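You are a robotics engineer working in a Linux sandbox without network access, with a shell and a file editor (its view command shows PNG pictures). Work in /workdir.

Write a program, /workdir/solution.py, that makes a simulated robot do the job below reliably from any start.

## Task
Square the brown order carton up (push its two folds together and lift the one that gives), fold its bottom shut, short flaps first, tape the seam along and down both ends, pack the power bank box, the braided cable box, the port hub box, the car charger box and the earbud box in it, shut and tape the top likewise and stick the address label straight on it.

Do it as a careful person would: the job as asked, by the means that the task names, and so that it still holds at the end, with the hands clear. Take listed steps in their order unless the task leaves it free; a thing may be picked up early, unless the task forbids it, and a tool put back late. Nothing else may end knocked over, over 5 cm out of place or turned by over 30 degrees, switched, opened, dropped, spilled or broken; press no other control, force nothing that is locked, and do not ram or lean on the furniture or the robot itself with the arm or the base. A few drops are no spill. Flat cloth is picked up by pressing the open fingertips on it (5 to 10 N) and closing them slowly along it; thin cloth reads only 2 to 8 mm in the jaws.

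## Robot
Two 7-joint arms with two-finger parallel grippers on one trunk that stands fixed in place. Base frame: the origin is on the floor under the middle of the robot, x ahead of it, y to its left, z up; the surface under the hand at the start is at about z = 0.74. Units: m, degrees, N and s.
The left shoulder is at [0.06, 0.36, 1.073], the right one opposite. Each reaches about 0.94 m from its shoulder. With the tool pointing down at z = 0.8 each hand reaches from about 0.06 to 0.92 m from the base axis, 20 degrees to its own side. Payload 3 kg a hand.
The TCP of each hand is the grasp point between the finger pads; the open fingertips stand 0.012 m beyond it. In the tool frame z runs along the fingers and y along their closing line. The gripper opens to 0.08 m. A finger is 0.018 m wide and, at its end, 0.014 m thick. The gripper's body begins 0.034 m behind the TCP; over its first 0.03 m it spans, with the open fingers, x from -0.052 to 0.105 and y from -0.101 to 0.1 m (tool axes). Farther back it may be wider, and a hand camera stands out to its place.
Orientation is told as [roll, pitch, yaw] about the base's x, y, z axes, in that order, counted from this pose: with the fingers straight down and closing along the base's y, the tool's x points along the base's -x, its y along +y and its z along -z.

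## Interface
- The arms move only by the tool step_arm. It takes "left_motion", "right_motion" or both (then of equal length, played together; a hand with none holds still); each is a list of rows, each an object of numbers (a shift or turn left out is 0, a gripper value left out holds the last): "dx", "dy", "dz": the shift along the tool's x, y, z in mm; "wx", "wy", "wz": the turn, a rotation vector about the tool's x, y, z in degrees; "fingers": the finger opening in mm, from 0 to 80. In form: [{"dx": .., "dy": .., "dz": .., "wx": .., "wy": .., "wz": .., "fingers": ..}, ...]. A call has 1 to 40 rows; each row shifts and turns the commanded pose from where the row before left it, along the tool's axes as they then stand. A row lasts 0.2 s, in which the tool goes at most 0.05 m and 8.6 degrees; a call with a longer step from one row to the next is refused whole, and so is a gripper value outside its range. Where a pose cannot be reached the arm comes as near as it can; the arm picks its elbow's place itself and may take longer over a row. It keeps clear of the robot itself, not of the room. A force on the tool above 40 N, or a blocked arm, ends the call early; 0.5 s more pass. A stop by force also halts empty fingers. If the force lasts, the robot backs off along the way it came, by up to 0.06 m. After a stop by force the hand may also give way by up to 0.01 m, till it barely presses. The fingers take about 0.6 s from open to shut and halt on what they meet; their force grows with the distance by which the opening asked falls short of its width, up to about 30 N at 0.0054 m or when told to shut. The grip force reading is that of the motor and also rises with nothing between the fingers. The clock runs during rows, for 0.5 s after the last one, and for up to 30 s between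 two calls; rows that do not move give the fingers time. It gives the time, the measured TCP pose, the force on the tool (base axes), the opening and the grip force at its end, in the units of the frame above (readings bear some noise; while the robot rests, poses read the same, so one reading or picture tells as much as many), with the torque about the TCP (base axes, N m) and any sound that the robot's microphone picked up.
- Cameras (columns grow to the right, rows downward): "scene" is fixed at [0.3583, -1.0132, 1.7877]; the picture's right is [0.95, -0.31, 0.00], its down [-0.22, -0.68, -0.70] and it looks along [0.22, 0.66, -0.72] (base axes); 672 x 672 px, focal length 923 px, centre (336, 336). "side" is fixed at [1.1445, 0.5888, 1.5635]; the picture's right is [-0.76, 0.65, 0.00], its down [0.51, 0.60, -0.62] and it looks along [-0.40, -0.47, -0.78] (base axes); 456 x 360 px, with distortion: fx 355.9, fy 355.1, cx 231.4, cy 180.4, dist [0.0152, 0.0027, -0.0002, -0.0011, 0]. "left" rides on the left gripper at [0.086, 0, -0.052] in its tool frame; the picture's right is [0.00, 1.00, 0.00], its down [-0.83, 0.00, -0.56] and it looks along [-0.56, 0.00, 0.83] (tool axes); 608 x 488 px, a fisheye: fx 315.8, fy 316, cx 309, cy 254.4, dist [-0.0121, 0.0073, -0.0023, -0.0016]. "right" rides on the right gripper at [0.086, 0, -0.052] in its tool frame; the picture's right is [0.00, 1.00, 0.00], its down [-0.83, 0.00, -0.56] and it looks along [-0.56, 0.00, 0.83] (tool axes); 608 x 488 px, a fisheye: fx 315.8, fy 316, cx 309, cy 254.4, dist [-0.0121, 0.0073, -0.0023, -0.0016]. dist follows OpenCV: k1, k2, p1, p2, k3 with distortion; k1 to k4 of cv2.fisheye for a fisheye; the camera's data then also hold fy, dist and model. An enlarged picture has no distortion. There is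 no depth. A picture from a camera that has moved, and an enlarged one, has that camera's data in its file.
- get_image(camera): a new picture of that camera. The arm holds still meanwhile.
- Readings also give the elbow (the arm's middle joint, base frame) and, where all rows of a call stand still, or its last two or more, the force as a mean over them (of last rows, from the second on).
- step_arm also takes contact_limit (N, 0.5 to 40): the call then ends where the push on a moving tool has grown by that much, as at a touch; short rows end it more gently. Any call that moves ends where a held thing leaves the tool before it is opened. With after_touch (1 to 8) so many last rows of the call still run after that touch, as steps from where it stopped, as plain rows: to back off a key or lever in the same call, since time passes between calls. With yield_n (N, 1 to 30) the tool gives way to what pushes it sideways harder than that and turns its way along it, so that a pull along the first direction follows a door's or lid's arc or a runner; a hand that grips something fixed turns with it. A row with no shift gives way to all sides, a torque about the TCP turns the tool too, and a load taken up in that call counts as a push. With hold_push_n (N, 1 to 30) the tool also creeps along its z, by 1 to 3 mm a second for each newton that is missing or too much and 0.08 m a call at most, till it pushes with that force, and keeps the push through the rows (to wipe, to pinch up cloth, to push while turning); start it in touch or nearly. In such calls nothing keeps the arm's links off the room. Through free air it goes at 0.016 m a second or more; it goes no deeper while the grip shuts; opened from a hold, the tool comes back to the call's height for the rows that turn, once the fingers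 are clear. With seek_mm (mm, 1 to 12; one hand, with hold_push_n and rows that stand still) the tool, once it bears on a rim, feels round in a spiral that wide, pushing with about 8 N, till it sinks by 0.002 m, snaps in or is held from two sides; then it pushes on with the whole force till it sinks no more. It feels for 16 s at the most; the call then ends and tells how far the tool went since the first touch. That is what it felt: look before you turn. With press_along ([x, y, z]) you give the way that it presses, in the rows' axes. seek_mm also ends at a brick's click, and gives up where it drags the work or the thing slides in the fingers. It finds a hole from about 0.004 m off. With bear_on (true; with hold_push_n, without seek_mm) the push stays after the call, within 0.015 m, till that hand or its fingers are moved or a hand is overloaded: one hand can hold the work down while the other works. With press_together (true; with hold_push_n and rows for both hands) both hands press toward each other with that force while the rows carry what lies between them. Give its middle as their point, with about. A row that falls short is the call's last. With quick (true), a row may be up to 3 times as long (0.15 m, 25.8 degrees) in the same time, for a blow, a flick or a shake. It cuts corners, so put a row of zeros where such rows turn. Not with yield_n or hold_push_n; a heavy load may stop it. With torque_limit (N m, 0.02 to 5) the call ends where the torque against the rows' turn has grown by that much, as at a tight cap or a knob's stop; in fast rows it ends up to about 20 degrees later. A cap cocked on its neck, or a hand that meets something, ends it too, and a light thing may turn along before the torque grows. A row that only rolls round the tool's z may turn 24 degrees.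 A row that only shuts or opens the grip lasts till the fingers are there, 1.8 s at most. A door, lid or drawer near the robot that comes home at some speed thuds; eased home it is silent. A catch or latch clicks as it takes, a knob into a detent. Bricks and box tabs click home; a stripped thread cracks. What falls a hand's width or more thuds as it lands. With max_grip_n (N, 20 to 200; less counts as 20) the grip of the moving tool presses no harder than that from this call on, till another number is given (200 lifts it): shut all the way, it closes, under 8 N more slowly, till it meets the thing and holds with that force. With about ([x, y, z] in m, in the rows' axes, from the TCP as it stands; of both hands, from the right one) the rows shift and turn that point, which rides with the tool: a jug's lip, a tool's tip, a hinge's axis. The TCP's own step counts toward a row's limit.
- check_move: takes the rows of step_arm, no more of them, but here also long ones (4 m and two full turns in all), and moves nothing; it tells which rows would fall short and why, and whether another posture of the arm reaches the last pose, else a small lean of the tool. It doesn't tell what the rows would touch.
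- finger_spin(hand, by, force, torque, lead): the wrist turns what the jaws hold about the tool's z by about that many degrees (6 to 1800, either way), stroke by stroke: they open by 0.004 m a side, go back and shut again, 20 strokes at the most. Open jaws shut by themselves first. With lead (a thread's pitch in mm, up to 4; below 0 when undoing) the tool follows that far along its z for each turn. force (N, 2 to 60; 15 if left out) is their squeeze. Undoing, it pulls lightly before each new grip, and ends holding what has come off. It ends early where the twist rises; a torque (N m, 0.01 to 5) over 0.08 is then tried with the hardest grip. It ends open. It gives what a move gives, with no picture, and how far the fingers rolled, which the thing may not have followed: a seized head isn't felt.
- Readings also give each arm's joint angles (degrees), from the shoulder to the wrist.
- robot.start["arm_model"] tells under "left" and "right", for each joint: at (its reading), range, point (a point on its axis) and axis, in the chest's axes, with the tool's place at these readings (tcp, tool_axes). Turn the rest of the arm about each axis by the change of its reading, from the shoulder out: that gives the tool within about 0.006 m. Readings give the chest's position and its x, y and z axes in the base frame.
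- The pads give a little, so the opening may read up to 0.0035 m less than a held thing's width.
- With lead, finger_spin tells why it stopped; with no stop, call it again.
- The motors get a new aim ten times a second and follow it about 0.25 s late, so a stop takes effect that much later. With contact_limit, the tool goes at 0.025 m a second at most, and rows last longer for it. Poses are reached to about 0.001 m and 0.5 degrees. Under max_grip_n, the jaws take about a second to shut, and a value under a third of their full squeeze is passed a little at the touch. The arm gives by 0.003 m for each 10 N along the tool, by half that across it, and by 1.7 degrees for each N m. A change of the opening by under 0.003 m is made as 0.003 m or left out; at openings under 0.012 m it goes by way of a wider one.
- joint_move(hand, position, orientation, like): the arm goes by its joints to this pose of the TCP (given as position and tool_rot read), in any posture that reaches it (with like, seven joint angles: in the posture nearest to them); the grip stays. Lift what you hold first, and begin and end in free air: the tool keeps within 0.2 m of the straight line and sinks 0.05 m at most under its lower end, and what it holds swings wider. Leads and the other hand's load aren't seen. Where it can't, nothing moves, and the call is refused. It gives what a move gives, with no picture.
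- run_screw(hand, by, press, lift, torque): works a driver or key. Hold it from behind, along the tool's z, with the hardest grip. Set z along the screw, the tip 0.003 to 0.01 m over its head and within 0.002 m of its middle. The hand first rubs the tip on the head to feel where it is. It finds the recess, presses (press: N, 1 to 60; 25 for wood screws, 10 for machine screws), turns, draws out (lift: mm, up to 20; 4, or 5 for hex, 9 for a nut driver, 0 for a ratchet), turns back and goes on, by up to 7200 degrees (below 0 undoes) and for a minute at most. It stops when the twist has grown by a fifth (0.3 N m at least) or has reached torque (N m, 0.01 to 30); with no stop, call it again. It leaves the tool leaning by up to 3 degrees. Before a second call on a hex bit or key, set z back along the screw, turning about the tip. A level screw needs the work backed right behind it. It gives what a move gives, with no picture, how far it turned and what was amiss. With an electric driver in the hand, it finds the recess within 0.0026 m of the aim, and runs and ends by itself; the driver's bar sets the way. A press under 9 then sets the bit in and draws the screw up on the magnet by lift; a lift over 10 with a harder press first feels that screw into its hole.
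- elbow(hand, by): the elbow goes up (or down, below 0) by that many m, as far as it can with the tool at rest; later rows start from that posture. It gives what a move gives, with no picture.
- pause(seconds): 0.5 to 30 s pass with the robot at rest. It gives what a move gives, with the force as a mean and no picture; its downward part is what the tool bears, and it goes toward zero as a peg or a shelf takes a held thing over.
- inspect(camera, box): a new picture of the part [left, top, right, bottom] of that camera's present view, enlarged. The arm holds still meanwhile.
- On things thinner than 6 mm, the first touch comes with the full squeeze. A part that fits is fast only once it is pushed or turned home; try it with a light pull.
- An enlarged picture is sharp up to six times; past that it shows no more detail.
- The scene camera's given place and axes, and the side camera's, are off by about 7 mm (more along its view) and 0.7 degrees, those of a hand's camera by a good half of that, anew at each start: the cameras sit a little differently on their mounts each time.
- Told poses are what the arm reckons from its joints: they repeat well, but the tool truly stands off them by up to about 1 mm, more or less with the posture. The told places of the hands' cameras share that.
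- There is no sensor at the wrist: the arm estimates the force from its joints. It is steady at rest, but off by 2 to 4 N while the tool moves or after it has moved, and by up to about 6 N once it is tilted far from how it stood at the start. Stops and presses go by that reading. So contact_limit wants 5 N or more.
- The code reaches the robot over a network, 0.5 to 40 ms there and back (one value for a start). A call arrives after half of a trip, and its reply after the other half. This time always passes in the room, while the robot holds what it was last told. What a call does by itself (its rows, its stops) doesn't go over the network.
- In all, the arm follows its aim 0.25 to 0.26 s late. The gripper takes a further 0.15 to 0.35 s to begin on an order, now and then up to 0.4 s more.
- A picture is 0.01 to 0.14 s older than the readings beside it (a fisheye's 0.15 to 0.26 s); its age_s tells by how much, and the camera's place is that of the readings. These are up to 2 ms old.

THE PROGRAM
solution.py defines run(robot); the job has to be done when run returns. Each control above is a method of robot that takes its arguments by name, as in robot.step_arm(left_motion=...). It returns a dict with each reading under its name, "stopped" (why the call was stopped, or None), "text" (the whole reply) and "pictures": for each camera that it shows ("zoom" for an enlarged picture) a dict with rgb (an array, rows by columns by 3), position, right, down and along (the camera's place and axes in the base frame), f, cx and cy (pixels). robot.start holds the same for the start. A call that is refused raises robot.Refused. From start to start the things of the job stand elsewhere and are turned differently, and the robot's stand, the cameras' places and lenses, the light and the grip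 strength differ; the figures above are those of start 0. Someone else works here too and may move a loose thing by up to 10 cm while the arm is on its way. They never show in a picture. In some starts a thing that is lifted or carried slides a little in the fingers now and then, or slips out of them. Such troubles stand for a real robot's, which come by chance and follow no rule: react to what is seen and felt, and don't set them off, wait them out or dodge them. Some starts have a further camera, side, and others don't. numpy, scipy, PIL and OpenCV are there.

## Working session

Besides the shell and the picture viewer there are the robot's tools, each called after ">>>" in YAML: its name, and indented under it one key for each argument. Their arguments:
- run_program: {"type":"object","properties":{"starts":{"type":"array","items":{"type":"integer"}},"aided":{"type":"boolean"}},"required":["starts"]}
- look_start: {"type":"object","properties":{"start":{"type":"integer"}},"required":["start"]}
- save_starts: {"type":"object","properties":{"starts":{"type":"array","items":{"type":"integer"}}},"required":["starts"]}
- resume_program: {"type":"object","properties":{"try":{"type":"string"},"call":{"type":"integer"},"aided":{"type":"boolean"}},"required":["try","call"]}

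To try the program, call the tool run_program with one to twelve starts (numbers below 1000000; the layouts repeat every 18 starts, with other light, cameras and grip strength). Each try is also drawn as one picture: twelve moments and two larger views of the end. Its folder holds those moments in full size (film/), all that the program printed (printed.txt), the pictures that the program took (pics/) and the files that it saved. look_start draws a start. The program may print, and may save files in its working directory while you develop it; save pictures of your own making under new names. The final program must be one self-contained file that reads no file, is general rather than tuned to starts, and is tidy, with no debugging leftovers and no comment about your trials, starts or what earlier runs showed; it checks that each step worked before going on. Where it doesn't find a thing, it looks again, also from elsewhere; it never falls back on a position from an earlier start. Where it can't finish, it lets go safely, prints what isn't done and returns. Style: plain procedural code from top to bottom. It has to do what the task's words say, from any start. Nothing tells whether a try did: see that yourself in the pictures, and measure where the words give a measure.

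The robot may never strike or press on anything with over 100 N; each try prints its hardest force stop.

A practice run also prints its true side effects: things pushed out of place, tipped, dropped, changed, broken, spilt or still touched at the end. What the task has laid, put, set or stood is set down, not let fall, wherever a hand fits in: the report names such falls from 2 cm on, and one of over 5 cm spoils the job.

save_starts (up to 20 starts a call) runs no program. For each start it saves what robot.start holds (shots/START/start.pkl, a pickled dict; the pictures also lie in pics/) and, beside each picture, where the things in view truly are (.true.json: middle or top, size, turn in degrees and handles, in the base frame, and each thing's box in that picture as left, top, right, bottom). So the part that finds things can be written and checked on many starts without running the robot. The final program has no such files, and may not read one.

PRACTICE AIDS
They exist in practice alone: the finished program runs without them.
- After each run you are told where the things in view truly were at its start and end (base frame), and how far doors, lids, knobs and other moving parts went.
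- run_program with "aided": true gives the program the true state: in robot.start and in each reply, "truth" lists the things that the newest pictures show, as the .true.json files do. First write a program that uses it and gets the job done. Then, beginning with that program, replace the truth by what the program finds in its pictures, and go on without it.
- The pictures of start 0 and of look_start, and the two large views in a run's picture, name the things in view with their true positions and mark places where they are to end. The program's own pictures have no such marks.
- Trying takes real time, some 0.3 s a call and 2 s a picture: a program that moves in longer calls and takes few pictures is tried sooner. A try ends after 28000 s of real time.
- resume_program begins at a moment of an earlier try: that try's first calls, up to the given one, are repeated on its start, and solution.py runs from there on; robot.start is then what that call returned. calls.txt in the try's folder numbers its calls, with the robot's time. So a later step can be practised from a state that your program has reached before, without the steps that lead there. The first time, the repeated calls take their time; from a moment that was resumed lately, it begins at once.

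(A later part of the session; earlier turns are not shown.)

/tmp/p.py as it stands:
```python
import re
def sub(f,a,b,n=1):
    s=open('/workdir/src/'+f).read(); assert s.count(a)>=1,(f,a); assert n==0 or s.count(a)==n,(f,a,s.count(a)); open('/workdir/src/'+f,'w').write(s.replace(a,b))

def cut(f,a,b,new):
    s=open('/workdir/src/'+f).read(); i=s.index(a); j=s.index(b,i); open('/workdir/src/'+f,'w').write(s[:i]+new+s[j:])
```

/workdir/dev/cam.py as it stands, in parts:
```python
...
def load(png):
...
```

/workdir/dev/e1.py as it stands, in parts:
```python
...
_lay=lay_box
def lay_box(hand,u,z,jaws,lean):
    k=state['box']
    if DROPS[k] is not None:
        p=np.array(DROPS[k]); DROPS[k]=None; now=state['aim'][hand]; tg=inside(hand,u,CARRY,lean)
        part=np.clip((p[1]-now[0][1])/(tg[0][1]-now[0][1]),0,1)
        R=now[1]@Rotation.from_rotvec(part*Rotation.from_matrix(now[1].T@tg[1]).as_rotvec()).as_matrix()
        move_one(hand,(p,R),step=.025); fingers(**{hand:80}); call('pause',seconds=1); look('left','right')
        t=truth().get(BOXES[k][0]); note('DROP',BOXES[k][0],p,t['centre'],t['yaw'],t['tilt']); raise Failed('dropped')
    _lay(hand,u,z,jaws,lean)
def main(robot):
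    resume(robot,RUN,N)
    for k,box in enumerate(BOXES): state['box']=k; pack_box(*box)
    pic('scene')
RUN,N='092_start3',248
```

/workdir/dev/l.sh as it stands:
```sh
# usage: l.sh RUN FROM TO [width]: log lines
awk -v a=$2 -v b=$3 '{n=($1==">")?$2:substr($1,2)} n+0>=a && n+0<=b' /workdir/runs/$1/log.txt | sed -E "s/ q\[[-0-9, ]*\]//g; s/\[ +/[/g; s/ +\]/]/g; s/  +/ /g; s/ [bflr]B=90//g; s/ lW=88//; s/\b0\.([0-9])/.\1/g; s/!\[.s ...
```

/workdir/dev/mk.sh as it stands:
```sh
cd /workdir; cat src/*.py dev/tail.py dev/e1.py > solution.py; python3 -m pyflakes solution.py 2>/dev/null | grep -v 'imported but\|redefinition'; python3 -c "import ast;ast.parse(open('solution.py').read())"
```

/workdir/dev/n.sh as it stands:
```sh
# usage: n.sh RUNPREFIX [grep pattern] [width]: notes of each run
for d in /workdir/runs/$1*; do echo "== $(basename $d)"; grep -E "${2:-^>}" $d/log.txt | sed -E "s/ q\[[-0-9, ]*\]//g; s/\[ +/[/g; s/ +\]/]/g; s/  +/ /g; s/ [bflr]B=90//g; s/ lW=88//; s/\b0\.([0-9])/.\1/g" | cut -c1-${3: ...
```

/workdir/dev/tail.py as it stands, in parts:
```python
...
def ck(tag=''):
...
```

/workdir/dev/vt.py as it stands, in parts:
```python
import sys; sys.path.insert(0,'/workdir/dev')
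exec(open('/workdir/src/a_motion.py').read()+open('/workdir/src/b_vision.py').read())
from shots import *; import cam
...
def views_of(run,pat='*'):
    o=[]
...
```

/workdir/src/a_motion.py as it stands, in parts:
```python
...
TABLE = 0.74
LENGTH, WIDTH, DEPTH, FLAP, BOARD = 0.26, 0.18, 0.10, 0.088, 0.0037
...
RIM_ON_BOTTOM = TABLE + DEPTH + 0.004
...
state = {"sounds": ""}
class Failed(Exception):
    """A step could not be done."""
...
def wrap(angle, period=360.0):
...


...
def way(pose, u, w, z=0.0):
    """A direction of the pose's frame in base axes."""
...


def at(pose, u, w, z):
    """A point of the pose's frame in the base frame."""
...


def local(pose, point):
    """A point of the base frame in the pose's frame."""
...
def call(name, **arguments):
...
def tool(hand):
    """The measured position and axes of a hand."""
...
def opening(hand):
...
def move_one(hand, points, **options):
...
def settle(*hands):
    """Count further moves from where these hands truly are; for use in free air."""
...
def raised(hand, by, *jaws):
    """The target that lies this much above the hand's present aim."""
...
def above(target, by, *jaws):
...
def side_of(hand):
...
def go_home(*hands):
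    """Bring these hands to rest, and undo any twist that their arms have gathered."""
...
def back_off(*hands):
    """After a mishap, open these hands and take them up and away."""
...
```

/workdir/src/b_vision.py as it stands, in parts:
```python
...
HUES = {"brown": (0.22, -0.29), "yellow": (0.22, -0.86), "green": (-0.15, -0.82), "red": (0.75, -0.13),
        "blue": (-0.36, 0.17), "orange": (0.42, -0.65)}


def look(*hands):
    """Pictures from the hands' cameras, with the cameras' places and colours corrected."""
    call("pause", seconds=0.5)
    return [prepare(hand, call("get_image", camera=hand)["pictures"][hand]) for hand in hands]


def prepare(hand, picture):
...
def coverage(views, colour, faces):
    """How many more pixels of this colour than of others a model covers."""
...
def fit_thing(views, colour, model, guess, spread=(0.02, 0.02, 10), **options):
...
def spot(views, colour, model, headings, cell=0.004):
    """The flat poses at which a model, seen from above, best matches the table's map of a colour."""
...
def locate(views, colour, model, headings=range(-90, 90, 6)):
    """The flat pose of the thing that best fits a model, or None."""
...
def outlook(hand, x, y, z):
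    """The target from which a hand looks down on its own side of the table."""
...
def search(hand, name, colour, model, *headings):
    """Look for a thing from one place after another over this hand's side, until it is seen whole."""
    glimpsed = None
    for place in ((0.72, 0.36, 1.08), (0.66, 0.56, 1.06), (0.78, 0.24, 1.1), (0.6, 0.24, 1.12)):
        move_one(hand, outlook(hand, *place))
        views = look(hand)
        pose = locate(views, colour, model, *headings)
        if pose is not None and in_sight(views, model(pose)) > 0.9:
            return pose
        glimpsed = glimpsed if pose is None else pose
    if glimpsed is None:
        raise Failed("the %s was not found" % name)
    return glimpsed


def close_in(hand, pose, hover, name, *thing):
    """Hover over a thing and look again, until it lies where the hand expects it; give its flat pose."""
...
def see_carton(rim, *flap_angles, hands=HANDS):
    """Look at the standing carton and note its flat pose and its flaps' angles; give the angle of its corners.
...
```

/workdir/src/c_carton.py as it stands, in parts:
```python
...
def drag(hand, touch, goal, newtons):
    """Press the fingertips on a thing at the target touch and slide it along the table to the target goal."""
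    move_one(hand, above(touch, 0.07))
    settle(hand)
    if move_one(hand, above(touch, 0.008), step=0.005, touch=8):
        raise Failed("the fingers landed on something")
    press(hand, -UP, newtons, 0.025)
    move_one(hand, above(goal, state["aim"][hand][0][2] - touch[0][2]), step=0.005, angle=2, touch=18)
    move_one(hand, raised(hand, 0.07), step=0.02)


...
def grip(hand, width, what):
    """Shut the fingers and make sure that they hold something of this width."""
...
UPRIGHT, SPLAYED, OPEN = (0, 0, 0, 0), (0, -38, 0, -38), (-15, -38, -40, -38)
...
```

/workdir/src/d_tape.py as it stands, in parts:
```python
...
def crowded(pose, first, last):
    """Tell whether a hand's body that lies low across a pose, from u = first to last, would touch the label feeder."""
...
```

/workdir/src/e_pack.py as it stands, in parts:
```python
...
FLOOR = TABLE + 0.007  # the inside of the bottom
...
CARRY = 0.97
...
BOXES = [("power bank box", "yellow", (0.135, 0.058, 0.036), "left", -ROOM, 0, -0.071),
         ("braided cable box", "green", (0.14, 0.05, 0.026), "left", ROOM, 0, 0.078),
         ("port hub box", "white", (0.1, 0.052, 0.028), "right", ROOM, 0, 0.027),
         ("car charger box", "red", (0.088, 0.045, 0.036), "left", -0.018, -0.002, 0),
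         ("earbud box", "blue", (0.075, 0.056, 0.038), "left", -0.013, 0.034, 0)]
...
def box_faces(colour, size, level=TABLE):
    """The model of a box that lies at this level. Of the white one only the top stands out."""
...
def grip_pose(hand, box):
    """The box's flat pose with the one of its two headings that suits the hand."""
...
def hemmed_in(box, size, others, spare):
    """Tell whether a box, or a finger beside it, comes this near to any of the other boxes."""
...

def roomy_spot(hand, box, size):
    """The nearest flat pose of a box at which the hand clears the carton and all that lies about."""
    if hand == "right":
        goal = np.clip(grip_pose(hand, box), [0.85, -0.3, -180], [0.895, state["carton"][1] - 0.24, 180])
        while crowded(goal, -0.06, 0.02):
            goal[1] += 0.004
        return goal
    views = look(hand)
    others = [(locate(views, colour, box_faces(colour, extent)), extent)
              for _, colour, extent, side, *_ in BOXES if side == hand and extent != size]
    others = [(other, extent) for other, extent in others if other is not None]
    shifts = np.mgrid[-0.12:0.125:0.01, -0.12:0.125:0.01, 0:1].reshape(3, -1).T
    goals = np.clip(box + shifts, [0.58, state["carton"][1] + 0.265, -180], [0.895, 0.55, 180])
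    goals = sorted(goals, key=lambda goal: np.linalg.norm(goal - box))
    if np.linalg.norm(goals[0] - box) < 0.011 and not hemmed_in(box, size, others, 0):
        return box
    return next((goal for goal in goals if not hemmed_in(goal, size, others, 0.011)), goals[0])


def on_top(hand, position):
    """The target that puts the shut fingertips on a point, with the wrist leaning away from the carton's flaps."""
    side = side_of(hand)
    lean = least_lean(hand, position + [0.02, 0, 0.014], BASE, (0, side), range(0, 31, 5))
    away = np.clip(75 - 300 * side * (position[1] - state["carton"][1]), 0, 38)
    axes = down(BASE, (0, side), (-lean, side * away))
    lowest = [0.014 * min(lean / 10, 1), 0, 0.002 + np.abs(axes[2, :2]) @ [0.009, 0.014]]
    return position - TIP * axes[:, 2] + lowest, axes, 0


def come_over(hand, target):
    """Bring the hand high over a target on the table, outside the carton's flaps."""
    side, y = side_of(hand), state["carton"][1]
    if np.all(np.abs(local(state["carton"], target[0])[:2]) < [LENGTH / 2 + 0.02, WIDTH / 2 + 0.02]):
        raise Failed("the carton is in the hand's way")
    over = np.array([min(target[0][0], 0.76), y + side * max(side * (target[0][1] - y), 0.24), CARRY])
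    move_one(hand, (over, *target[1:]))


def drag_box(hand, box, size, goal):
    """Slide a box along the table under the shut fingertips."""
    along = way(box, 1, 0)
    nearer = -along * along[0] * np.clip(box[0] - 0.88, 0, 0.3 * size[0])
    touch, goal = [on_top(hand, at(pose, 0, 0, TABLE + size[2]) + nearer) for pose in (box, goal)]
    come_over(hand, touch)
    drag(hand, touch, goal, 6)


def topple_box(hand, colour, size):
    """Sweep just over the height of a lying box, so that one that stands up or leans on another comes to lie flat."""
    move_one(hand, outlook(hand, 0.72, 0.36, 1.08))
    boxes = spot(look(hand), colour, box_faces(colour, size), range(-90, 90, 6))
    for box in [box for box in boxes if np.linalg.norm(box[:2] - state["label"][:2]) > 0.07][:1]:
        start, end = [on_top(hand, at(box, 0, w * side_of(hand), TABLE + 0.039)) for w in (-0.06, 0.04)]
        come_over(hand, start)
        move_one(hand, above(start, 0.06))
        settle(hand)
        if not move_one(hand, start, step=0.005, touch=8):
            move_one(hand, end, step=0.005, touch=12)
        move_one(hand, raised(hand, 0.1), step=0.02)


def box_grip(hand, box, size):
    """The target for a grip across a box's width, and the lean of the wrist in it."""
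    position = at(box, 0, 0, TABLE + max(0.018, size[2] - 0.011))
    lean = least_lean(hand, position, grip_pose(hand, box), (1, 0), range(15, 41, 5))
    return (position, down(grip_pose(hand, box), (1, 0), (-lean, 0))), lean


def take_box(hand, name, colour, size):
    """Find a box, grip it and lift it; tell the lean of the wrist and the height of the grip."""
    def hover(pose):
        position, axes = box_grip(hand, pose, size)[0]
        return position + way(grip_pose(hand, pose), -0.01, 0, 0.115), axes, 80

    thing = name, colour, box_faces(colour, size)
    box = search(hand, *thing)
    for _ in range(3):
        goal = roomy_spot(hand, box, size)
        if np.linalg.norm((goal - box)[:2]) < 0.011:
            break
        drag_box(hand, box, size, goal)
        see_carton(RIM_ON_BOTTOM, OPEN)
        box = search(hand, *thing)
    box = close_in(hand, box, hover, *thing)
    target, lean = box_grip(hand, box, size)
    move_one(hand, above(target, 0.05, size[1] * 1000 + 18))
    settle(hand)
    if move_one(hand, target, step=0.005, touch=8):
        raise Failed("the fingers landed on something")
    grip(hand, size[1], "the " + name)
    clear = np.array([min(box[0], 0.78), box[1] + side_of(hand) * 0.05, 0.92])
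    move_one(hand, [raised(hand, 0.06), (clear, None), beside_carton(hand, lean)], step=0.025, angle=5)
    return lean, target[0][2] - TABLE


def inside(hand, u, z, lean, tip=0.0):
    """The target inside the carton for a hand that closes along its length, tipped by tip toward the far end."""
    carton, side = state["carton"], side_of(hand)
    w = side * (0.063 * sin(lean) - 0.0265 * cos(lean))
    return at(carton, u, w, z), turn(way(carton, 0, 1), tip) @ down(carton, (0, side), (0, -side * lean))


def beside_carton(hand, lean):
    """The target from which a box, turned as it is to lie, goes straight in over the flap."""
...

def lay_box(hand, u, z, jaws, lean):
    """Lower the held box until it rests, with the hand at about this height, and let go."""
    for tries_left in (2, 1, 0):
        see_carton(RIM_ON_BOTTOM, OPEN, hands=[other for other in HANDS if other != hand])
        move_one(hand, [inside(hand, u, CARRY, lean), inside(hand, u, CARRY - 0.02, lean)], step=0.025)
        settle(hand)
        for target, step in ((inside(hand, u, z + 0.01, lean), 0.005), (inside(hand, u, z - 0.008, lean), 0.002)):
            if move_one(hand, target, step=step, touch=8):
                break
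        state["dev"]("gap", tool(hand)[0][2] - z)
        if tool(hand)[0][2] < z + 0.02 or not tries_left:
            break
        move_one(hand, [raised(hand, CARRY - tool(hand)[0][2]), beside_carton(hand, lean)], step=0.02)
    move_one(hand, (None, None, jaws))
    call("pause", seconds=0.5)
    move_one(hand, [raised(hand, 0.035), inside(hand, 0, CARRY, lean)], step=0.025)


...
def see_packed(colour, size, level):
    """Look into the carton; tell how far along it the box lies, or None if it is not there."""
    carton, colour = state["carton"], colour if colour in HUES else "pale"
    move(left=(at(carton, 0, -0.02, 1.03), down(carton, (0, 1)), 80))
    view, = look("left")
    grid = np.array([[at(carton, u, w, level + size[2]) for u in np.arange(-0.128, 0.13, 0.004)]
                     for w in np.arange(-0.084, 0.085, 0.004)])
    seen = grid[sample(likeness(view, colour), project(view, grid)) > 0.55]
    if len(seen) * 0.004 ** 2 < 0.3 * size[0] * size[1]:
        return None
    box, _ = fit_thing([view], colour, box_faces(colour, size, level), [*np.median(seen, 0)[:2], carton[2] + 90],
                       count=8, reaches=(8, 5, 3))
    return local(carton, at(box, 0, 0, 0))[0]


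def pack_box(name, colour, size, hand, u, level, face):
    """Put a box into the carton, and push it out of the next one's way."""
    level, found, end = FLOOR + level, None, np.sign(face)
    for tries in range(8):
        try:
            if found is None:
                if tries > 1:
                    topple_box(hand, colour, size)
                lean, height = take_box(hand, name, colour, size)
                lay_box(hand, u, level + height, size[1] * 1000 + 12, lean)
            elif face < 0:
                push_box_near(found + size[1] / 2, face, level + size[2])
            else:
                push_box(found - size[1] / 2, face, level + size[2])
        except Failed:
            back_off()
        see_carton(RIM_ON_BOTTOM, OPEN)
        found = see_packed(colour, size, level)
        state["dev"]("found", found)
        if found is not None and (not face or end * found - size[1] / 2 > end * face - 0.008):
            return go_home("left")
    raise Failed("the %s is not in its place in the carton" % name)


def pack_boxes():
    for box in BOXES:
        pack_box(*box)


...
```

>>> resume_program:
  try: "092_start3"
  call: 248
  aided: true

```text
start 3: the program ran to its end; ended at 866 s after 310 calls; force stops 0; side effects: none; picture: runs/095_start3/film.png
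truly, at the start (base frame, m): brown order carton middle [0.696, 0.085, 0.742], turned -87.0 degrees; power bank box middle [0.819, 0.278, 0.758], turned -3.0 degrees; brown order carton inside top [0.651, 0.083, 0.833], turned -87.0 degrees; braided cable box middle [0.884, 0.401, 0.753], turned 11.0 degrees; port hub box middle [0.779, -0.251, 0.754], turned -1.0 degrees; car charger box middle [0.679, 0.394, 0.758], turned -25.0 degrees; earbud box middle [0.647, 0.268, 0.759], turned 9.0 degrees; address label middle [0.784, -0.434, 0.815], turned -105.0 degrees; brown order carton back bottom flap middle [0.609, -0.099, 0.752], turned to 0.0 degrees (shut 90.0, open 0.0); brown order carton left bottom flap middle [0.602, 0.121, 0.749], turned to 0.0 degrees (shut 90.0, open 0.0); brown order carton back wall middle [0.705, -0.095, 0.752], turned to 178.0 degrees (shut 90.0, open 0.0); brown order carton left wall middle [0.694, 0.125, 0.749], turned to 2.0 degrees (shut 90.0, open 0.0); brown order carton front bottom flap middle [0.6, 0.08, 0.742], turned to 0.0 degrees (shut 90.0, open 0.0); red tape gun middle [0.635, -0.422, 0.769], turned 90.0 degrees; brown order carton left top flap middle [0.786, 0.13, 0.749], turned to 0.0 degrees (shut 90.0, open 0.0); brown order carton back top flap middle [0.801, -0.09, 0.752], turned to 0.0 degrees (shut 90.0, open 0.0)
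truly, at the end (base frame, m): brown order carton middle [0.625, -0.098, 0.792], turned 173.0 degrees; power bank box middle [0.818, 0.541, 0.769], turned 180.0 degrees; brown order carton inside top [0.637, -0.007, 0.748], turned 173.0 degrees; braided cable box middle [0.909, 0.573, 0.753], turned -34.0 degrees; port hub box middle [0.785, -0.271, 0.754], turned 13.0 degrees; car charger box middle [0.679, 0.394, 0.758], turned -25.0 degrees; earbud box middle [0.647, 0.269, 0.759], turned 9.0 degrees; address label middle [0.784, -0.434, 0.815], turned -105.0 degrees; brown order carton front top flap middle [0.622, -0.126, 0.879], turned to -37.4 degrees (shut 90.0, open 0.0); brown order carton back top flap middle [0.648, 0.113, 0.879], turned to -38.6 degrees (shut 90.0, open 0.0); brown order carton left top flap middle [0.777, -0.025, 0.883], turned to -14.7 degrees (shut 90.0, open 0.0); brown order carton right top flap middle [0.475, 0.013, 0.874], turned to -40.0 degrees (shut 90.0, open 0.0); brown order carton back wall middle [0.644, 0.085, 0.792], turned to 91.4 degrees (shut 90.0, open 0.0); brown order carton right wall middle [0.504, 0.01, 0.792], turned to 88.6 degrees (shut 90.0, open 0.0); brown order carton left wall middle [0.766, -0.023, 0.792], turned to 88.6 degrees (shut 90.0, open 0.0); brown order carton front bottom flap middle [0.631, -0.053, 0.742], turned to 90.0 degrees (shut 90.0, open 0.0)
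truly, parts that move: brown order carton back bottom flap turns from 90 (shut) to 0 (open) degrees: 0 at the start, 0 to 90 on the way, 90 at the end; brown order carton left bottom flap turns from 90 (shut) to 0 (open) degrees: 0 at the start, 0 to 89.7 on the way, 89.7 at the end; brown order carton back wall turns from 90 (shut) to 0 (open) degrees: 178 at the start, 91.4 to 178 on the way, 91.4 at the end; brown order carton left wall turns from 90 (shut) to 0 (open) degrees: 2 at the start, 2 to 88.6 on the way, 88.6 at the end; brown order carton front bottom flap turns from 90 (shut) to 0 (open) degrees: 0 at the start, 0 to 90 on the way, 90 at the end; brown order carton left top flap turns from 90 (shut) to 0 (open) degrees: 0 at the start, -14.7 to 0 on the way, -14.7 at the end; brown order carton back top flap turns from 90 (shut) to 0 (open) degrees: 0 at the start, -67.4 to 0 on the way, -38.6 at the end; brown order carton front top flap turns from 90 (shut) to 0 (open) degrees: -38.1 at the start, -38.1 to -37.4 on the way, -37.4 at the end
```

```bash
cd /workdir; sh dev/n.sh 095 'DROP|FAILED|inside|leant|Trace|Error' 170 | uniq -f 2 | head -40
```

```text
== 095_start3
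> 266 DROP power bank box [.69 .22 .97] [.771, .216, .769] 138.0 90
> 266 FAILED dropped
> 279 inside {}
> 290 FAILED the fingers landed on something
> 305 inside {}
> 324 FAILED the fingers landed on something
> 337 inside {}
> 353 FAILED the fingers landed on something
> 366 inside {}
> 448 FAILED the power bank box did not stay in its place
> 461 inside {}
> 481 FAILED the power bank box was not found
> 494 inside {}
> 514 FAILED the power bank box was not found
> 527 inside {}
> 542 FAILED the power bank box was not found
> 557 inside {}
> 557 FAILED the power bank box is not in its place in the carton
```

```bash
cd /workdir; cat > /tmp/t.py <<'EOF'
exec(open('/workdir/dev/vt.py').read()); exec(open('/workdir/src/c_carton.py').read()+open('/workdir/src/d_tape.py').read()+open('/workdir/src/e_pack.py').read())
import pickle,time
def test(run,lo,hi,k,hand='left',n=9):
    C=pickle.load(open(f'/workdir/runs/{run}/ck.pkl','rb')); c=C[max(C)]; state.update(mount=c['mount'],grey=c['grey'],label=c['label'])
    name,col,size=BOXES[k][:3]
    for h,v in views_of(run):
        i=int(v['file'].split('/')[-1].split('_')[0])
        if h!=hand or not lo<=i<=hi or v['position'][2]>1.16 or abs(v['position'][1])<.17: continue
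        vs=[prepare(h,v)]; o=[]
        for s in(size,(size[0],size[2],size[1])):
            m=box_faces(col,s); p=locate(vs,col,m); f=max(state['fits'],key=lambda r:r[1],default=(None,0))
            o.append((round(float(f[1]),2), f[0] is not None and round(float(coverage(vs,col,m(f[0]))))))
        print(run,i,v['position'].round(2),name[:9],o); n-=1
        if not n: break
test('095_start3',280,560,0,n=12)
test('092_start3',270,300,0,n=2);test('092_start3',310,340,1,n=2);test('092_start3',350,420,2,'right',n=3);test('092_start3',430,480,3,n=2);test('092_start3',455,520,4,n=3)
EOF
python3 /tmp/t.py
```

```text
095_start3 289 [0.71 0.45 1.13] power ban [(1.0, 2559), (0.54, -803)]
095_start3 291 [0.71 0.45 1.13] power ban [(1.0, 2591), (0.55, -782)]
095_start3 294 [0.88 0.27 0.95] power ban [(1.0, 10147), (0.5, 5777)]
095_start3 304 [0.69 0.29 1.04] power ban [(0.46, -1991), (0.94, 4239)]
095_start3 321 [0.71 0.45 1.13] power ban [(0.62, 1283), (0.94, 1727)]
095_start3 324 [0.65 0.65 1.11] power ban [(0.74, 955), (1.0, 1001)]
095_start3 326 [0.65 0.65 1.11] power ban [(0.73, 983), (1.0, 1030)]
095_start3 348 [0.71 0.45 1.13] power ban [(0.6, 1155), (0.95, 1589)]
095_start3 357 [0.71 0.45 1.13] power ban [(0.6, 1346), (0.94, 1992)]
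095_start3 360 [0.64 0.65 1.11] power ban [(0.62, 1271), (1.0, 1380)]
095_start3 362 [0.64 0.65 1.11] power ban [(0.62, 1273), (1.0, 1383)]
095_start3 382 [0.71 0.44 1.13] power ban [(0.6, 1419), (0.94, 2052)]
092_start3 287 [0.7  0.45 1.13] power ban [(1.0, 2583), (0.55, -798)]
092_start3 290 [0.88 0.27 0.95] power ban [(1.0, 10120), (0.51, 5746)]
092_start3 332 [0.7  0.44 1.13] braided c [(1.0, 2776), (0.47, 770)]
092_start3 335 [0.94 0.41 0.95] braided c [(0.95, 9311), (0.35, 4178)]
092_start3 374 [ 0.71 -0.45  1.13] port hub  [(1.0, 1795), (0.59, 1380)]
092_start3 393 [ 0.71 -0.45  1.13] port hub  [(1.0, 721), (0.59, 737)]
092_start3 396 [ 0.91 -0.25  0.95] port hub  [(1.0, -2666), (0.68, 1525)]
092_start3 435 [0.71 0.44 1.13] car charg [(1.0, 1521), (0.82, 1376)]
092_start3 438 [0.74 0.37 0.95] car charg [(0.88, 5007), (0.49, 3416)]
092_start3 465 [0.71 0.45 1.13] earbud bo [(1.0, 1124), (0.63, 853)]
092_start3 486 [0.71 0.45 1.13] earbud bo [(1.0, 1040), (0.62, 916)]
092_start3 489 [0.71 0.29 0.95] earbud bo [(0.91, 7973), (0.34, 5512)]
```

```bash
cd /workdir; cat > /tmp/e.py <<'EOF'
exec(open('/tmp/p.py').read())
f='e_pack.py'
cut(f,'def roomy_spot','def on_top','''def roomy_spot(hand, box, size, colour, *shunned):
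    """The nearest flat pose of a box at which the hand clears the carton and all that lies about."""
    if hand == "right":
        goal = np.clip(grip_pose(hand, box), [0.85, -0.3, -180], [0.895, state["carton"][1] - 0.24, 180])
        while crowded(goal, -0.06, 0.02):
            goal[1] += 0.004
        return goal
    others = [(locate(state["views"], hue, box_faces(hue, extent)), extent)
              for _, hue, extent, side, *_ in BOXES if side == hand and hue != colour]
    others = [(other, extent) for other, extent in others if other is not None] + list(shunned)
    shifts = np.mgrid[-0.14:0.145:0.01, -0.14:0.145:0.01, 0:1].reshape(3, -1).T
    goals = np.clip(box + shifts, [0.6, state["carton"][1] + 0.265, -180], [0.895, 0.55, 180])
    goals = sorted(goals, key=lambda goal: np.linalg.norm(goal - box))
    if np.linalg.norm(goals[0] - box) < 0.011 and not hemmed_in(box, size, others, 0):
        return box
    return next((goal for goal in goals if not hemmed_in(goal, size, others, 0.011)), goals[0])


''')
cut(f,'def come_over','def box_grip','''def drag_box(hand, box, size, goal):
    """Slide a box along the table under the shut fingertips, coming to it from outside the carton's flaps."""
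    carton, side, along = state["carton"], side_of(hand), way(box, 1, 0)
    if np.all(np.abs(local(carton, box)[:2]) < [LENGTH / 2 + 0.02, WIDTH / 2 + 0.02]):
        raise Failed("the carton is in the hand's way")
    nearer = -along * along[0] * np.clip(box[0] - 0.88, 0, 0.3 * size[0])
    touch, goal = [on_top(hand, at(pose, 0, 0, TABLE + size[2]) + nearer) for pose in (box, goal)]
    outside = carton[1] + side * max(side * (box[1] - carton[1]), 0.24)
    move_one(hand, (np.array([min(box[0], 0.76), outside, CARRY]), *touch[1:]))
    drag(hand, touch, goal, 6)
    see_carton(RIM_ON_BOTTOM, OPEN)


def free_box(hand, colour, size):
    """Drag a box that could not be gripped off whatever it leans on."""
    move_one(hand, outlook(hand, *OUTLOOKS[0]))
    boxes = spot(look(hand), colour, box_faces(colour, size), range(-90, 90, 6))
    for box in [box for box in boxes if np.linalg.norm(box[:2] - state["label"][:2]) > 0.07][:1]:
        drag_box(hand, box, size, roomy_spot(hand, box, size, colour, (box, size)))


def find_box(hand, name, colour, size):
    """The flat pose of a box and its size as it lies, for after a fall it may lie on its side."""
    stances = size, (size[0], size[2], size[1])
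    try:
        box = search(hand, name, colour, box_faces(colour, stances[0]))
    except Failed:
        box = search(hand, name, colour, box_faces(colour, stances[1]))
    fits = [fit_thing(state["views"], colour, box_faces(colour, stance), box, count=8, reaches=(14, 8, 5, 3))
            for stance in stances]
    on_side = int(fits[1][1] > fits[0][1] + 0.08)
    return fits[on_side][0], stances[on_side]


''')
cut(f,'def take_box','def inside','''def take_box(hand, name, colour, full_size):
    """Find a box, grip it and lift it; tell the lean of the wrist and the height of the grip."""
    def hover(pose):
        position, axes = box_grip(hand, pose, size)[0]
        return position + way(grip_pose(hand, pose), -0.01, 0, 0.115), axes, 80

    box, size = find_box(hand, name, colour, full_size)
    for _ in range(3):
        goal = roomy_spot(hand, box, size, colour)
        if np.linalg.norm((goal - box)[:2]) < 0.011:
            break
        drag_box(hand, box, size, goal)
        box, size = find_box(hand, name, colour, full_size)
    box = close_in(hand, box, hover, name, colour, box_faces(colour, size))
    target, lean = box_grip(hand, box, size)
    move_one(hand, above(target, 0.05, size[1] * 1000 + 18))
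    settle(hand)
    if move_one(hand, target, step=0.005, touch=8):
        raise Failed("the fingers landed on something")
    grip(hand, size[1], "the " + name)
    clear = np.array([min(box[0], 0.78), box[1] + side_of(hand) * 0.05, 0.92])
    move_one(hand, [raised(hand, 0.06), (clear, None), beside_carton(hand, lean)], step=0.025, angle=5)
    return lean, target[0][2] - TABLE


''')
sub(f,'def lay_box(hand, u, z, jaws, lean):','def lay_box(hand, u, z, lean):')
sub(f,'move_one(hand, (None, None, jaws))','move_one(hand, (None, None, opening(hand) * 1000 + 13))')
cut(f,'def pack_box','def pack_boxes','''def pack_box(name, colour, size, hand, u, level, face):
    """Put a box into the carton, and push it out of the next one's way."""
    level, end = FLOOR + level, np.sign(face)
    for tries in range(6):
        try:
            if tries > 1:
                free_box(hand, colour, size)
            lean, height = take_box(hand, name, colour, size)
            lay_box(hand, u, level + height, lean)
        except Failed:
            back_off()
        found = see_packed(colour, size, level)
        if found is not None:
            break
    else:
        raise Failed("the %s is not in the carton" % name)
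    for _ in range(3):
        if found is None or not face or end * found - size[1] / 2 > end * face - 0.008:
            break
        try:
            (push_box if face > 0 else push_box_near)(found - end * size[1] / 2, face, level + size[2])
        except Failed:
            back_off()
        found = see_packed(colour, size, level)
    go_home("left")


''')
sub(f,'''    carton, colour = state["carton"], colour if colour in HUES else "pale"
''','''    see_carton(RIM_ON_BOTTOM, OPEN)
    carton, colour = state["carton"], colour if colour in HUES else "pale"
''')
f='b_vision.py'
sub(f,'''    return [prepare(hand, call("get_image", camera=hand)["pictures"][hand]) for hand in hands]''','''    state["views"] = [prepare(hand, call("get_image", camera=hand)["pictures"][hand]) for hand in hands]
    return list(state["views"])''')
sub(f,'for place in ((0.72, 0.36, 1.08), (0.66, 0.56, 1.06), (0.78, 0.24, 1.1), (0.6, 0.24, 1.12)):','for place in OUTLOOKS:')
sub(f,'''"orange": (0.42, -0.65)}
''','''"orange": (0.42, -0.65)}
OUTLOOKS = (0.72, 0.36, 1.08), (0.66, 0.56, 1.06), (0.78, 0.24, 1.1), (0.6, 0.24, 1.12)
''')
f='c_carton.py'
sub(f,'''    if move_one(hand, above(touch, 0.008), step=0.005, touch=8):
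        raise Failed("the fingers landed on something")
''','''    if move_one(hand, above(touch, 0.008), step=0.005, touch=8):
        if tool(hand)[0][2] > touch[0][2] + 0.045:
            raise Failed("the fingers landed on something")
        move_one(hand, raised(hand, 0.005))
''')
EOF
python3 /tmp/e.py; sed -i 's/def lay_box(hand,u,z,jaws,lean)/def lay_box(hand,u,z,lean)/; s/_lay(hand,u,z,jaws,lean)/_lay(hand,u,z,lean)/' dev/e1.py; sh dev/mk.sh
```

```text
(no output)
```

>>> resume_program:
  try: "092_start3"
  call: 248
  aided: true

```text
start 3: the program ran to its end; ended at 1131 s after 511 calls; force stops 2, the hardest at 40 N; side effects: order hub was dropped, not set down; picture: runs/096_start3/film.png
truly, at the start (base frame, m): brown order carton middle [0.696, 0.085, 0.742], turned -87.0 degrees; power bank box middle [0.819, 0.278, 0.758], turned -3.0 degrees; brown order carton inside top [0.651, 0.083, 0.833], turned -87.0 degrees; braided cable box middle [0.884, 0.401, 0.753], turned 11.0 degrees; port hub box middle [0.779, -0.251, 0.754], turned -1.0 degrees; car charger box middle [0.679, 0.394, 0.758], turned -25.0 degrees; earbud box middle [0.647, 0.268, 0.759], turned 9.0 degrees; address label middle [0.784, -0.434, 0.815], turned -105.0 degrees; brown order carton back bottom flap middle [0.609, -0.099, 0.752], turned to 0.0 degrees (shut 90.0, open 0.0); brown order carton left bottom flap middle [0.602, 0.121, 0.749], turned to 0.0 degrees (shut 90.0, open 0.0); brown order carton back wall middle [0.705, -0.095, 0.752], turned to 178.0 degrees (shut 90.0, open 0.0); brown order carton left wall middle [0.694, 0.125, 0.749], turned to 2.0 degrees (shut 90.0, open 0.0); brown order carton front bottom flap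 middle [0.6, 0.08, 0.742], turned to 0.0 degrees (shut 90.0, open 0.0); red tape gun middle [0.635, -0.422, 0.769], turned 90.0 degrees; brown order carton left top flap middle [0.786, 0.13, 0.749], turned to 0.0 degrees (shut 90.0, open 0.0); brown order carton back top flap middle [0.801, -0.09, 0.752], turned to 0.0 degrees (shut 90.0, open 0.0)
truly, at the end (base frame, m): brown order carton middle [0.67, -0.068, 0.792], turned -179.0 degrees; power bank box middle [0.566, 0.013, 0.765], turned -88.0 degrees; brown order carton inside top [0.669, 0.024, 0.748], turned -179.0 degrees; braided cable box middle [0.768, 0.012, 0.76], turned -90.0 degrees; port hub box middle [0.857, -0.223, 0.754], turned 90.0 degrees; car charger box middle [0.679, 0.394, 0.758], turned -25.0 degrees; earbud box middle [0.647, 0.269, 0.759], turned 9.0 degrees; address label middle [0.784, -0.434, 0.815], turned -105.0 degrees; brown order carton front top flap middle [0.67, -0.096, 0.879], turned to -38.2 degrees (shut 90.0, open 0.0); brown order carton left top flap middle [0.81, 0.025, 0.883], turned to -14.6 degrees (shut 90.0, open 0.0); brown order carton back top flap middle [0.664, 0.144, 0.879], turned to -38.1 degrees (shut 90.0, open 0.0); brown order carton right top flap middle [0.506, 0.021, 0.874], turned to -40.1 degrees (shut 90.0, open 0.0); brown order carton back wall middle [0.664, 0.115, 0.792], turned to 91.4 degrees (shut 90.0, open 0.0); brown order carton right wall middle [0.535, 0.022, 0.792], turned to 88.6 degrees (shut 90.0, open 0.0); brown order carton left wall middle [0.799, 0.025, 0.792], turned to 88.6 degrees (shut 90.0, open 0.0); brown order carton front bottom flap middle [0.669, -0.023, 0.742], turned to 90.0 degrees (shut 90.0, open 0.0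)
truly, parts that move: brown order carton back bottom flap turns from 90 (shut) to 0 (open) degrees: 0 at the start, 0 to 90 on the way, 90 at the end; brown order carton left bottom flap turns from 90 (shut) to 0 (open) degrees: 0 at the start, 0 to 89.7 on the way, 89.7 at the end; brown order carton back wall turns from 90 (shut) to 0 (open) degrees: 178 at the start, 91.4 to 178 on the way, 91.4 at the end; brown order carton left wall turns from 90 (shut) to 0 (open) degrees: 2 at the start, 2 to 88.6 on the way, 88.6 at the end; brown order carton front bottom flap turns from 90 (shut) to 0 (open) degrees: 0 at the start, 0 to 90 on the way, 90 at the end; brown order carton left top flap turns from 90 (shut) to 0 (open) degrees: 0 at the start, -14.7 to 0 on the way, -14.6 at the end; brown order carton back top flap turns from 90 (shut) to 0 (open) degrees: 0 at the start, -38.2 to 0 on the way, -38.1 at the end; brown order carton front top flap turns from 90 (shut) to 0 (open) degrees: -38.1 at the start, -38.2 to -37.6 on the way, -38.2 at the end
```

```bash
cd /workdir; sh dev/n.sh 096 'DROP|FAILED|inside|leant|Trace|Error' 190 | uniq -f 2 | head -40
```

```text
== 096_start3
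> 264 DROP power bank box [.69 .22 .97] [.775, .223, .769] 144.0 90
> 264 FAILED dropped
> 277 inside {}
> 328 inside {'bank': [-20, -8, 25, 1, 90]}
> 344 inside {'bank': [-77, -9, 18, 2, 180]}
> 360 inside {'bank': [-99, -9, 18, 1, 180]}
> 377 DROP braided cable box [.68 .17 .97] [.777, .253, .764] -150.0 90
> 377 FAILED dropped
> 390 inside {'bank': [-99, -9, 18, 1, 180]}
> 464 inside {'bank': [-99, -9, 18, 1, 180], 'cable': [21, -9, 21, 1, 90]}
> 477 inside {'bank': [-100, -8, 18, 2, 180], 'cable': [75, -8, 13, 0, 0]}
> 490 inside {'bank': [-100, -8, 18, 2, 180], 'cable': [102, -9, 13, 0, 0]}
> 525 DROP port hub box [.68 -.14 .97] [.684, -.231, .78] 90.0 145
> 525 FAILED dropped
> 538 inside {'bank': [-100, -8, 18, 2, 180], 'cable': [102, -9, 13, 0, 0]}
> 550 FAILED the port hub box was not found
> 575 inside {'bank': [-100, -9, 18, 2, 180], 'cable': [102, -9, 13, 0, 0]}
> 633 FAILED a move fell short (out of reach)
> 646 inside {'bank': [-100, -9, 18, 2, 180], 'cable': [102, -9, 13, 0, 0]}
> 669 FAILED a move fell short (out of reach)
> 682 inside {'bank': [-100, -9, 18, 2, 180], 'cable': [102, -9, 13, 0, 0]}
> 706 FAILED a move fell short (out of reach)
> 719 inside {'bank': [-100, -8, 18, 2, 180], 'cable': [102, -9, 13, 0, 0]}
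> 743 FAILED a move fell short (out of reach)
> 758 inside {'bank': [-100, -9, 18, 2, 180], 'cable': [102, -9, 13, 0, 0]}
> 758 FAILED the port hub box is not in the carton
```

```bash
cd /workdir; grep -E "passed its limit|blocked" runs/096_start3/log.txt | sed -E "s/ q\[[-0-9, ]*\]//g; s/  +/ /g" | cut -c1-100; cat > /tmp/e.py <<'EOF'
exec(open('/tmp/p.py').read())
f='e_pack.py'
sub(f,'''    if hand == "right":
        goal = np.clip(grip_pose(hand, box), [0.85, -0.3, -180], [0.895, state["carton"][1] - 0.24, 180])
''','''    across = np.clip(abs(wrap(box[2], 180)) / 35 - 1, 0, 1)  # such a box is gripped without a lean toward the robot
    far, beside = 0.895 - 0.08 * across, state["carton"][1] + side_of(hand) * 0.045 * across
    if hand == "right":
        goal = np.clip(grip_pose(hand, box), [far - 0.045, -0.3, -180], [far, beside - 0.24, 180])
''')
sub(f,'''[0.6, state["carton"][1] + 0.265, -180], [0.895, 0.55, 180])''','''[0.6, beside + 0.265, -180], [far, 0.55, 180])''')
EOF
python3 /tmp/e.py; sed -i "s/^DROPS=.*/DROPS=[None,None,None,(.66,.11,.97),(.65,.06,.97)]/; s/^RUN,N=.*/RUN,N='096_start3',682/; s/enumerate(BOXES)/list(enumerate(BOXES))[2:]/" dev/e1.py; sh dev/mk.sh; sh dev/l.sh 096_start3 678 683 100
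```

```text
#408 drag:602 t700 L(0,-0,-1)w9.9 [0.777 0.272 0.801] bB=90 bT=-38 fB=90 lB=90 lT=-15 lW=89 rB=90 ![
#606 drag:602 t958 R(1,0,-0)w0.0 [ 0.692 -0.226 0.781] fB=90 fT=-38 lB=90 lW=89 rB=90 !['row 2 (righ
> 679 see [.666 .021 -.173] err [-.1 -1.7 -1.2] 92 [-15. -36. -43. -41.] .94 bT=-38 fT=-38 lT=-15 rT
#680 see_packed:1389 t1048 L(1,-1,0)w80.0 [.668 .002 1.032] bT=-38 fT=-38 lT=-15 lW=89 rT=-40
#681 look:256 t1049 bT=-38 fT=-38 lT=-15 lW=89 rT=-40
> 682 inside {'bank': [-100, -9, 18, 2, 180], 'cable': [102, -9, 13, 0, 0]}
#683 free_box:1277 t1051 R(1,1,-0)w80.0 [.72 -.36 1.081] bT=-38 fT=-38 lT=-15 lW=89 rT=-40
```

>>> resume_program:
  try: "096_start3"
  call: 682
  aided: true

```text
start 3: the program ran to its end; ended at 1238 s after 139 calls; force stops 2, the hardest at 40 N; side effects: order buds was dropped, not set down; order car was dropped, not set down; car charger box was let fall 17 cm into its place; earbud box was let fall 15 cm into its place; picture: runs/097_start3/film.png
truly, at the start (base frame, m): brown order carton middle [0.696, 0.085, 0.742], turned -87.0 degrees; power bank box middle [0.819, 0.278, 0.758], turned -3.0 degrees; brown order carton inside top [0.651, 0.083, 0.833], turned -87.0 degrees; braided cable box middle [0.884, 0.401, 0.753], turned 11.0 degrees; port hub box middle [0.779, -0.251, 0.754], turned -1.0 degrees; car charger box middle [0.679, 0.394, 0.758], turned -25.0 degrees; earbud box middle [0.647, 0.268, 0.759], turned 9.0 degrees; address label middle [0.784, -0.434, 0.815], turned -105.0 degrees; brown order carton back bottom flap middle [0.609, -0.099, 0.752], turned to 0.0 degrees (shut 90.0, open 0.0); brown order carton left bottom flap middle [0.602, 0.121, 0.749], turned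 to 0.0 degrees (shut 90.0, open 0.0); brown order carton back wall middle [0.705, -0.095, 0.752], turned to 178.0 degrees (shut 90.0, open 0.0); brown order carton left wall middle [0.694, 0.125, 0.749], turned to 2.0 degrees (shut 90.0, open 0.0); brown order carton front bottom flap middle [0.6, 0.08, 0.742], turned to 0.0 degrees (shut 90.0, open 0.0); red tape gun middle [0.635, -0.422, 0.769], turned 90.0 degrees; brown order carton left top flap middle [0.786, 0.13, 0.749], turned to 0.0 degrees (shut 90.0, open 0.0); brown order carton back top flap middle [0.801, -0.09, 0.752], turned to 0.0 degrees (shut 90.0, open 0.0)
truly, at the end (base frame, m): brown order carton middle [0.669, -0.061, 0.792], turned -179.0 degrees; power bank box middle [0.564, 0.018, 0.765], turned -87.0 degrees; brown order carton inside top [0.667, 0.031, 0.748], turned -179.0 degrees; braided cable box middle [0.771, 0.02, 0.76], turned -87.0 degrees; port hub box middle [0.72, 0.043, 0.761], turned 93.0 degrees; car charger box middle [0.615, 0.083, 0.79], turned -166.0 degrees; earbud box middle [0.667, 0.057, 0.789], turned 64.0 degrees; address label middle [0.784, -0.434, 0.815], turned -105.0 degrees; brown order carton back top flap middle [0.659, 0.151, 0.879], turned to -38.0 degrees (shut 90.0, open 0.0); brown order carton front top flap middle [0.67, -0.089, 0.879], turned to -37.7 degrees (shut 90.0, open 0.0); brown order carton right top flap middle [0.503, 0.026, 0.874], turned to -40.0 degrees (shut 90.0, open 0.0); brown order carton back wall middle [0.66, 0.122, 0.792], turned to 91.4 degrees (shut 90.0, open 0.0); red tape gun middle [0.631, -0.429, 0.769], turned 85.0 degrees; brown order carton left top flap middle [0.808, 0.035, 0.883], turned to -14.5 degrees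 (shut 90.0, open 0.0)
truly, parts that move: brown order carton back bottom flap turns from 90 (shut) to 0 (open) degrees: 0 at the start, 0 to 90 on the way, 90 at the end; brown order carton left bottom flap turns from 90 (shut) to 0 (open) degrees: 0 at the start, 0 to 89.7 on the way, 89.7 at the end; brown order carton back wall turns from 90 (shut) to 0 (open) degrees: 178 at the start, 91.4 to 178 on the way, 91.4 at the end; brown order carton left wall turns from 90 (shut) to 0 (open) degrees: 2 at the start, 2 to 88.6 on the way, 88.6 at the end; brown order carton front bottom flap turns from 90 (shut) to 0 (open) degrees: 0 at the start, 0 to 90 on the way, 90 at the end; brown order carton left top flap turns from 90 (shut) to 0 (open) degrees: 0 at the start, -14.7 to 0 on the way, -14.5 at the end; brown order carton back top flap turns from 90 (shut) to 0 (open) degrees: 0 at the start, -38.2 to 0 on the way, -38 at the end; brown order carton front top flap turns from 90 (shut) to 0 (open) degrees: -38.1 at the start, -45.7 to -37.6 on the way, -37.7 at the end
```

```bash
cd /workdir; sh dev/n.sh 097 'DROP|FAILED|inside|leant|Trace|Error' 220 | uniq -f 2 | head -40
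```

```text
== 097_start3
#710 take_box:1322 t1083 R(0,0,0)w69.7 [.799 -.262 .758] bT=-38 fT=-46 lT=-15 lW=89 !['the right forearm leant on something, up to 7 N']
#711 grip:664 t1084 R(1,-1,3)w50.6 [.799 -.261 .758] bT=-38 fT=-45 lT=-15 lW=89 !['the right forearm leant on something, up to 5 N']
> 728 inside {'bank': [-100, -9, 18, 2, 180], 'cable': [101, -9, 13, 0, 0], 'hub': [20, 12, 12, 0, 176]}
> 741 inside {'bank': [-100, -9, 18, 2, 180], 'cable': [105, -9, 13, 2, 0], 'hub': [53, 15, 14, 3, 180]}
> 758 DROP car charger box [.66 .11 .97] [.618, .083, .788] 180.0 90
> 758 FAILED dropped
> 771 inside {'bank': [-100, -9, 18, 2, 180], 'cable': [105, -9, 13, 2, 0], 'hub': [53, 14, 14, 3, 180], 'charger': [-45, 55, 41, 89, 90]}
> 806 DROP earbud box [.65 .06 .97] [.667, .057, .789] 64.0 57
> 806 FAILED dropped
> 819 inside {'bank': [-100, -9, 18, 2, 180], 'cable': [107, -10, 13, 2, 0], 'hub': [56, 14, 14, 2, 180], 'charger': [-48, 55, 43, -77, 90], 'earbud': [3, 28, 42, -27, 57]}
```

```bash
cd /workdir; cp dev/e1.py dev/drops.py; printf 'def main(robot):\n    _run(robot); pic("scene")\n' > dev/e1.py; sh dev/mk.sh; cp -r src old/src_098
```

```text
(no output)
```

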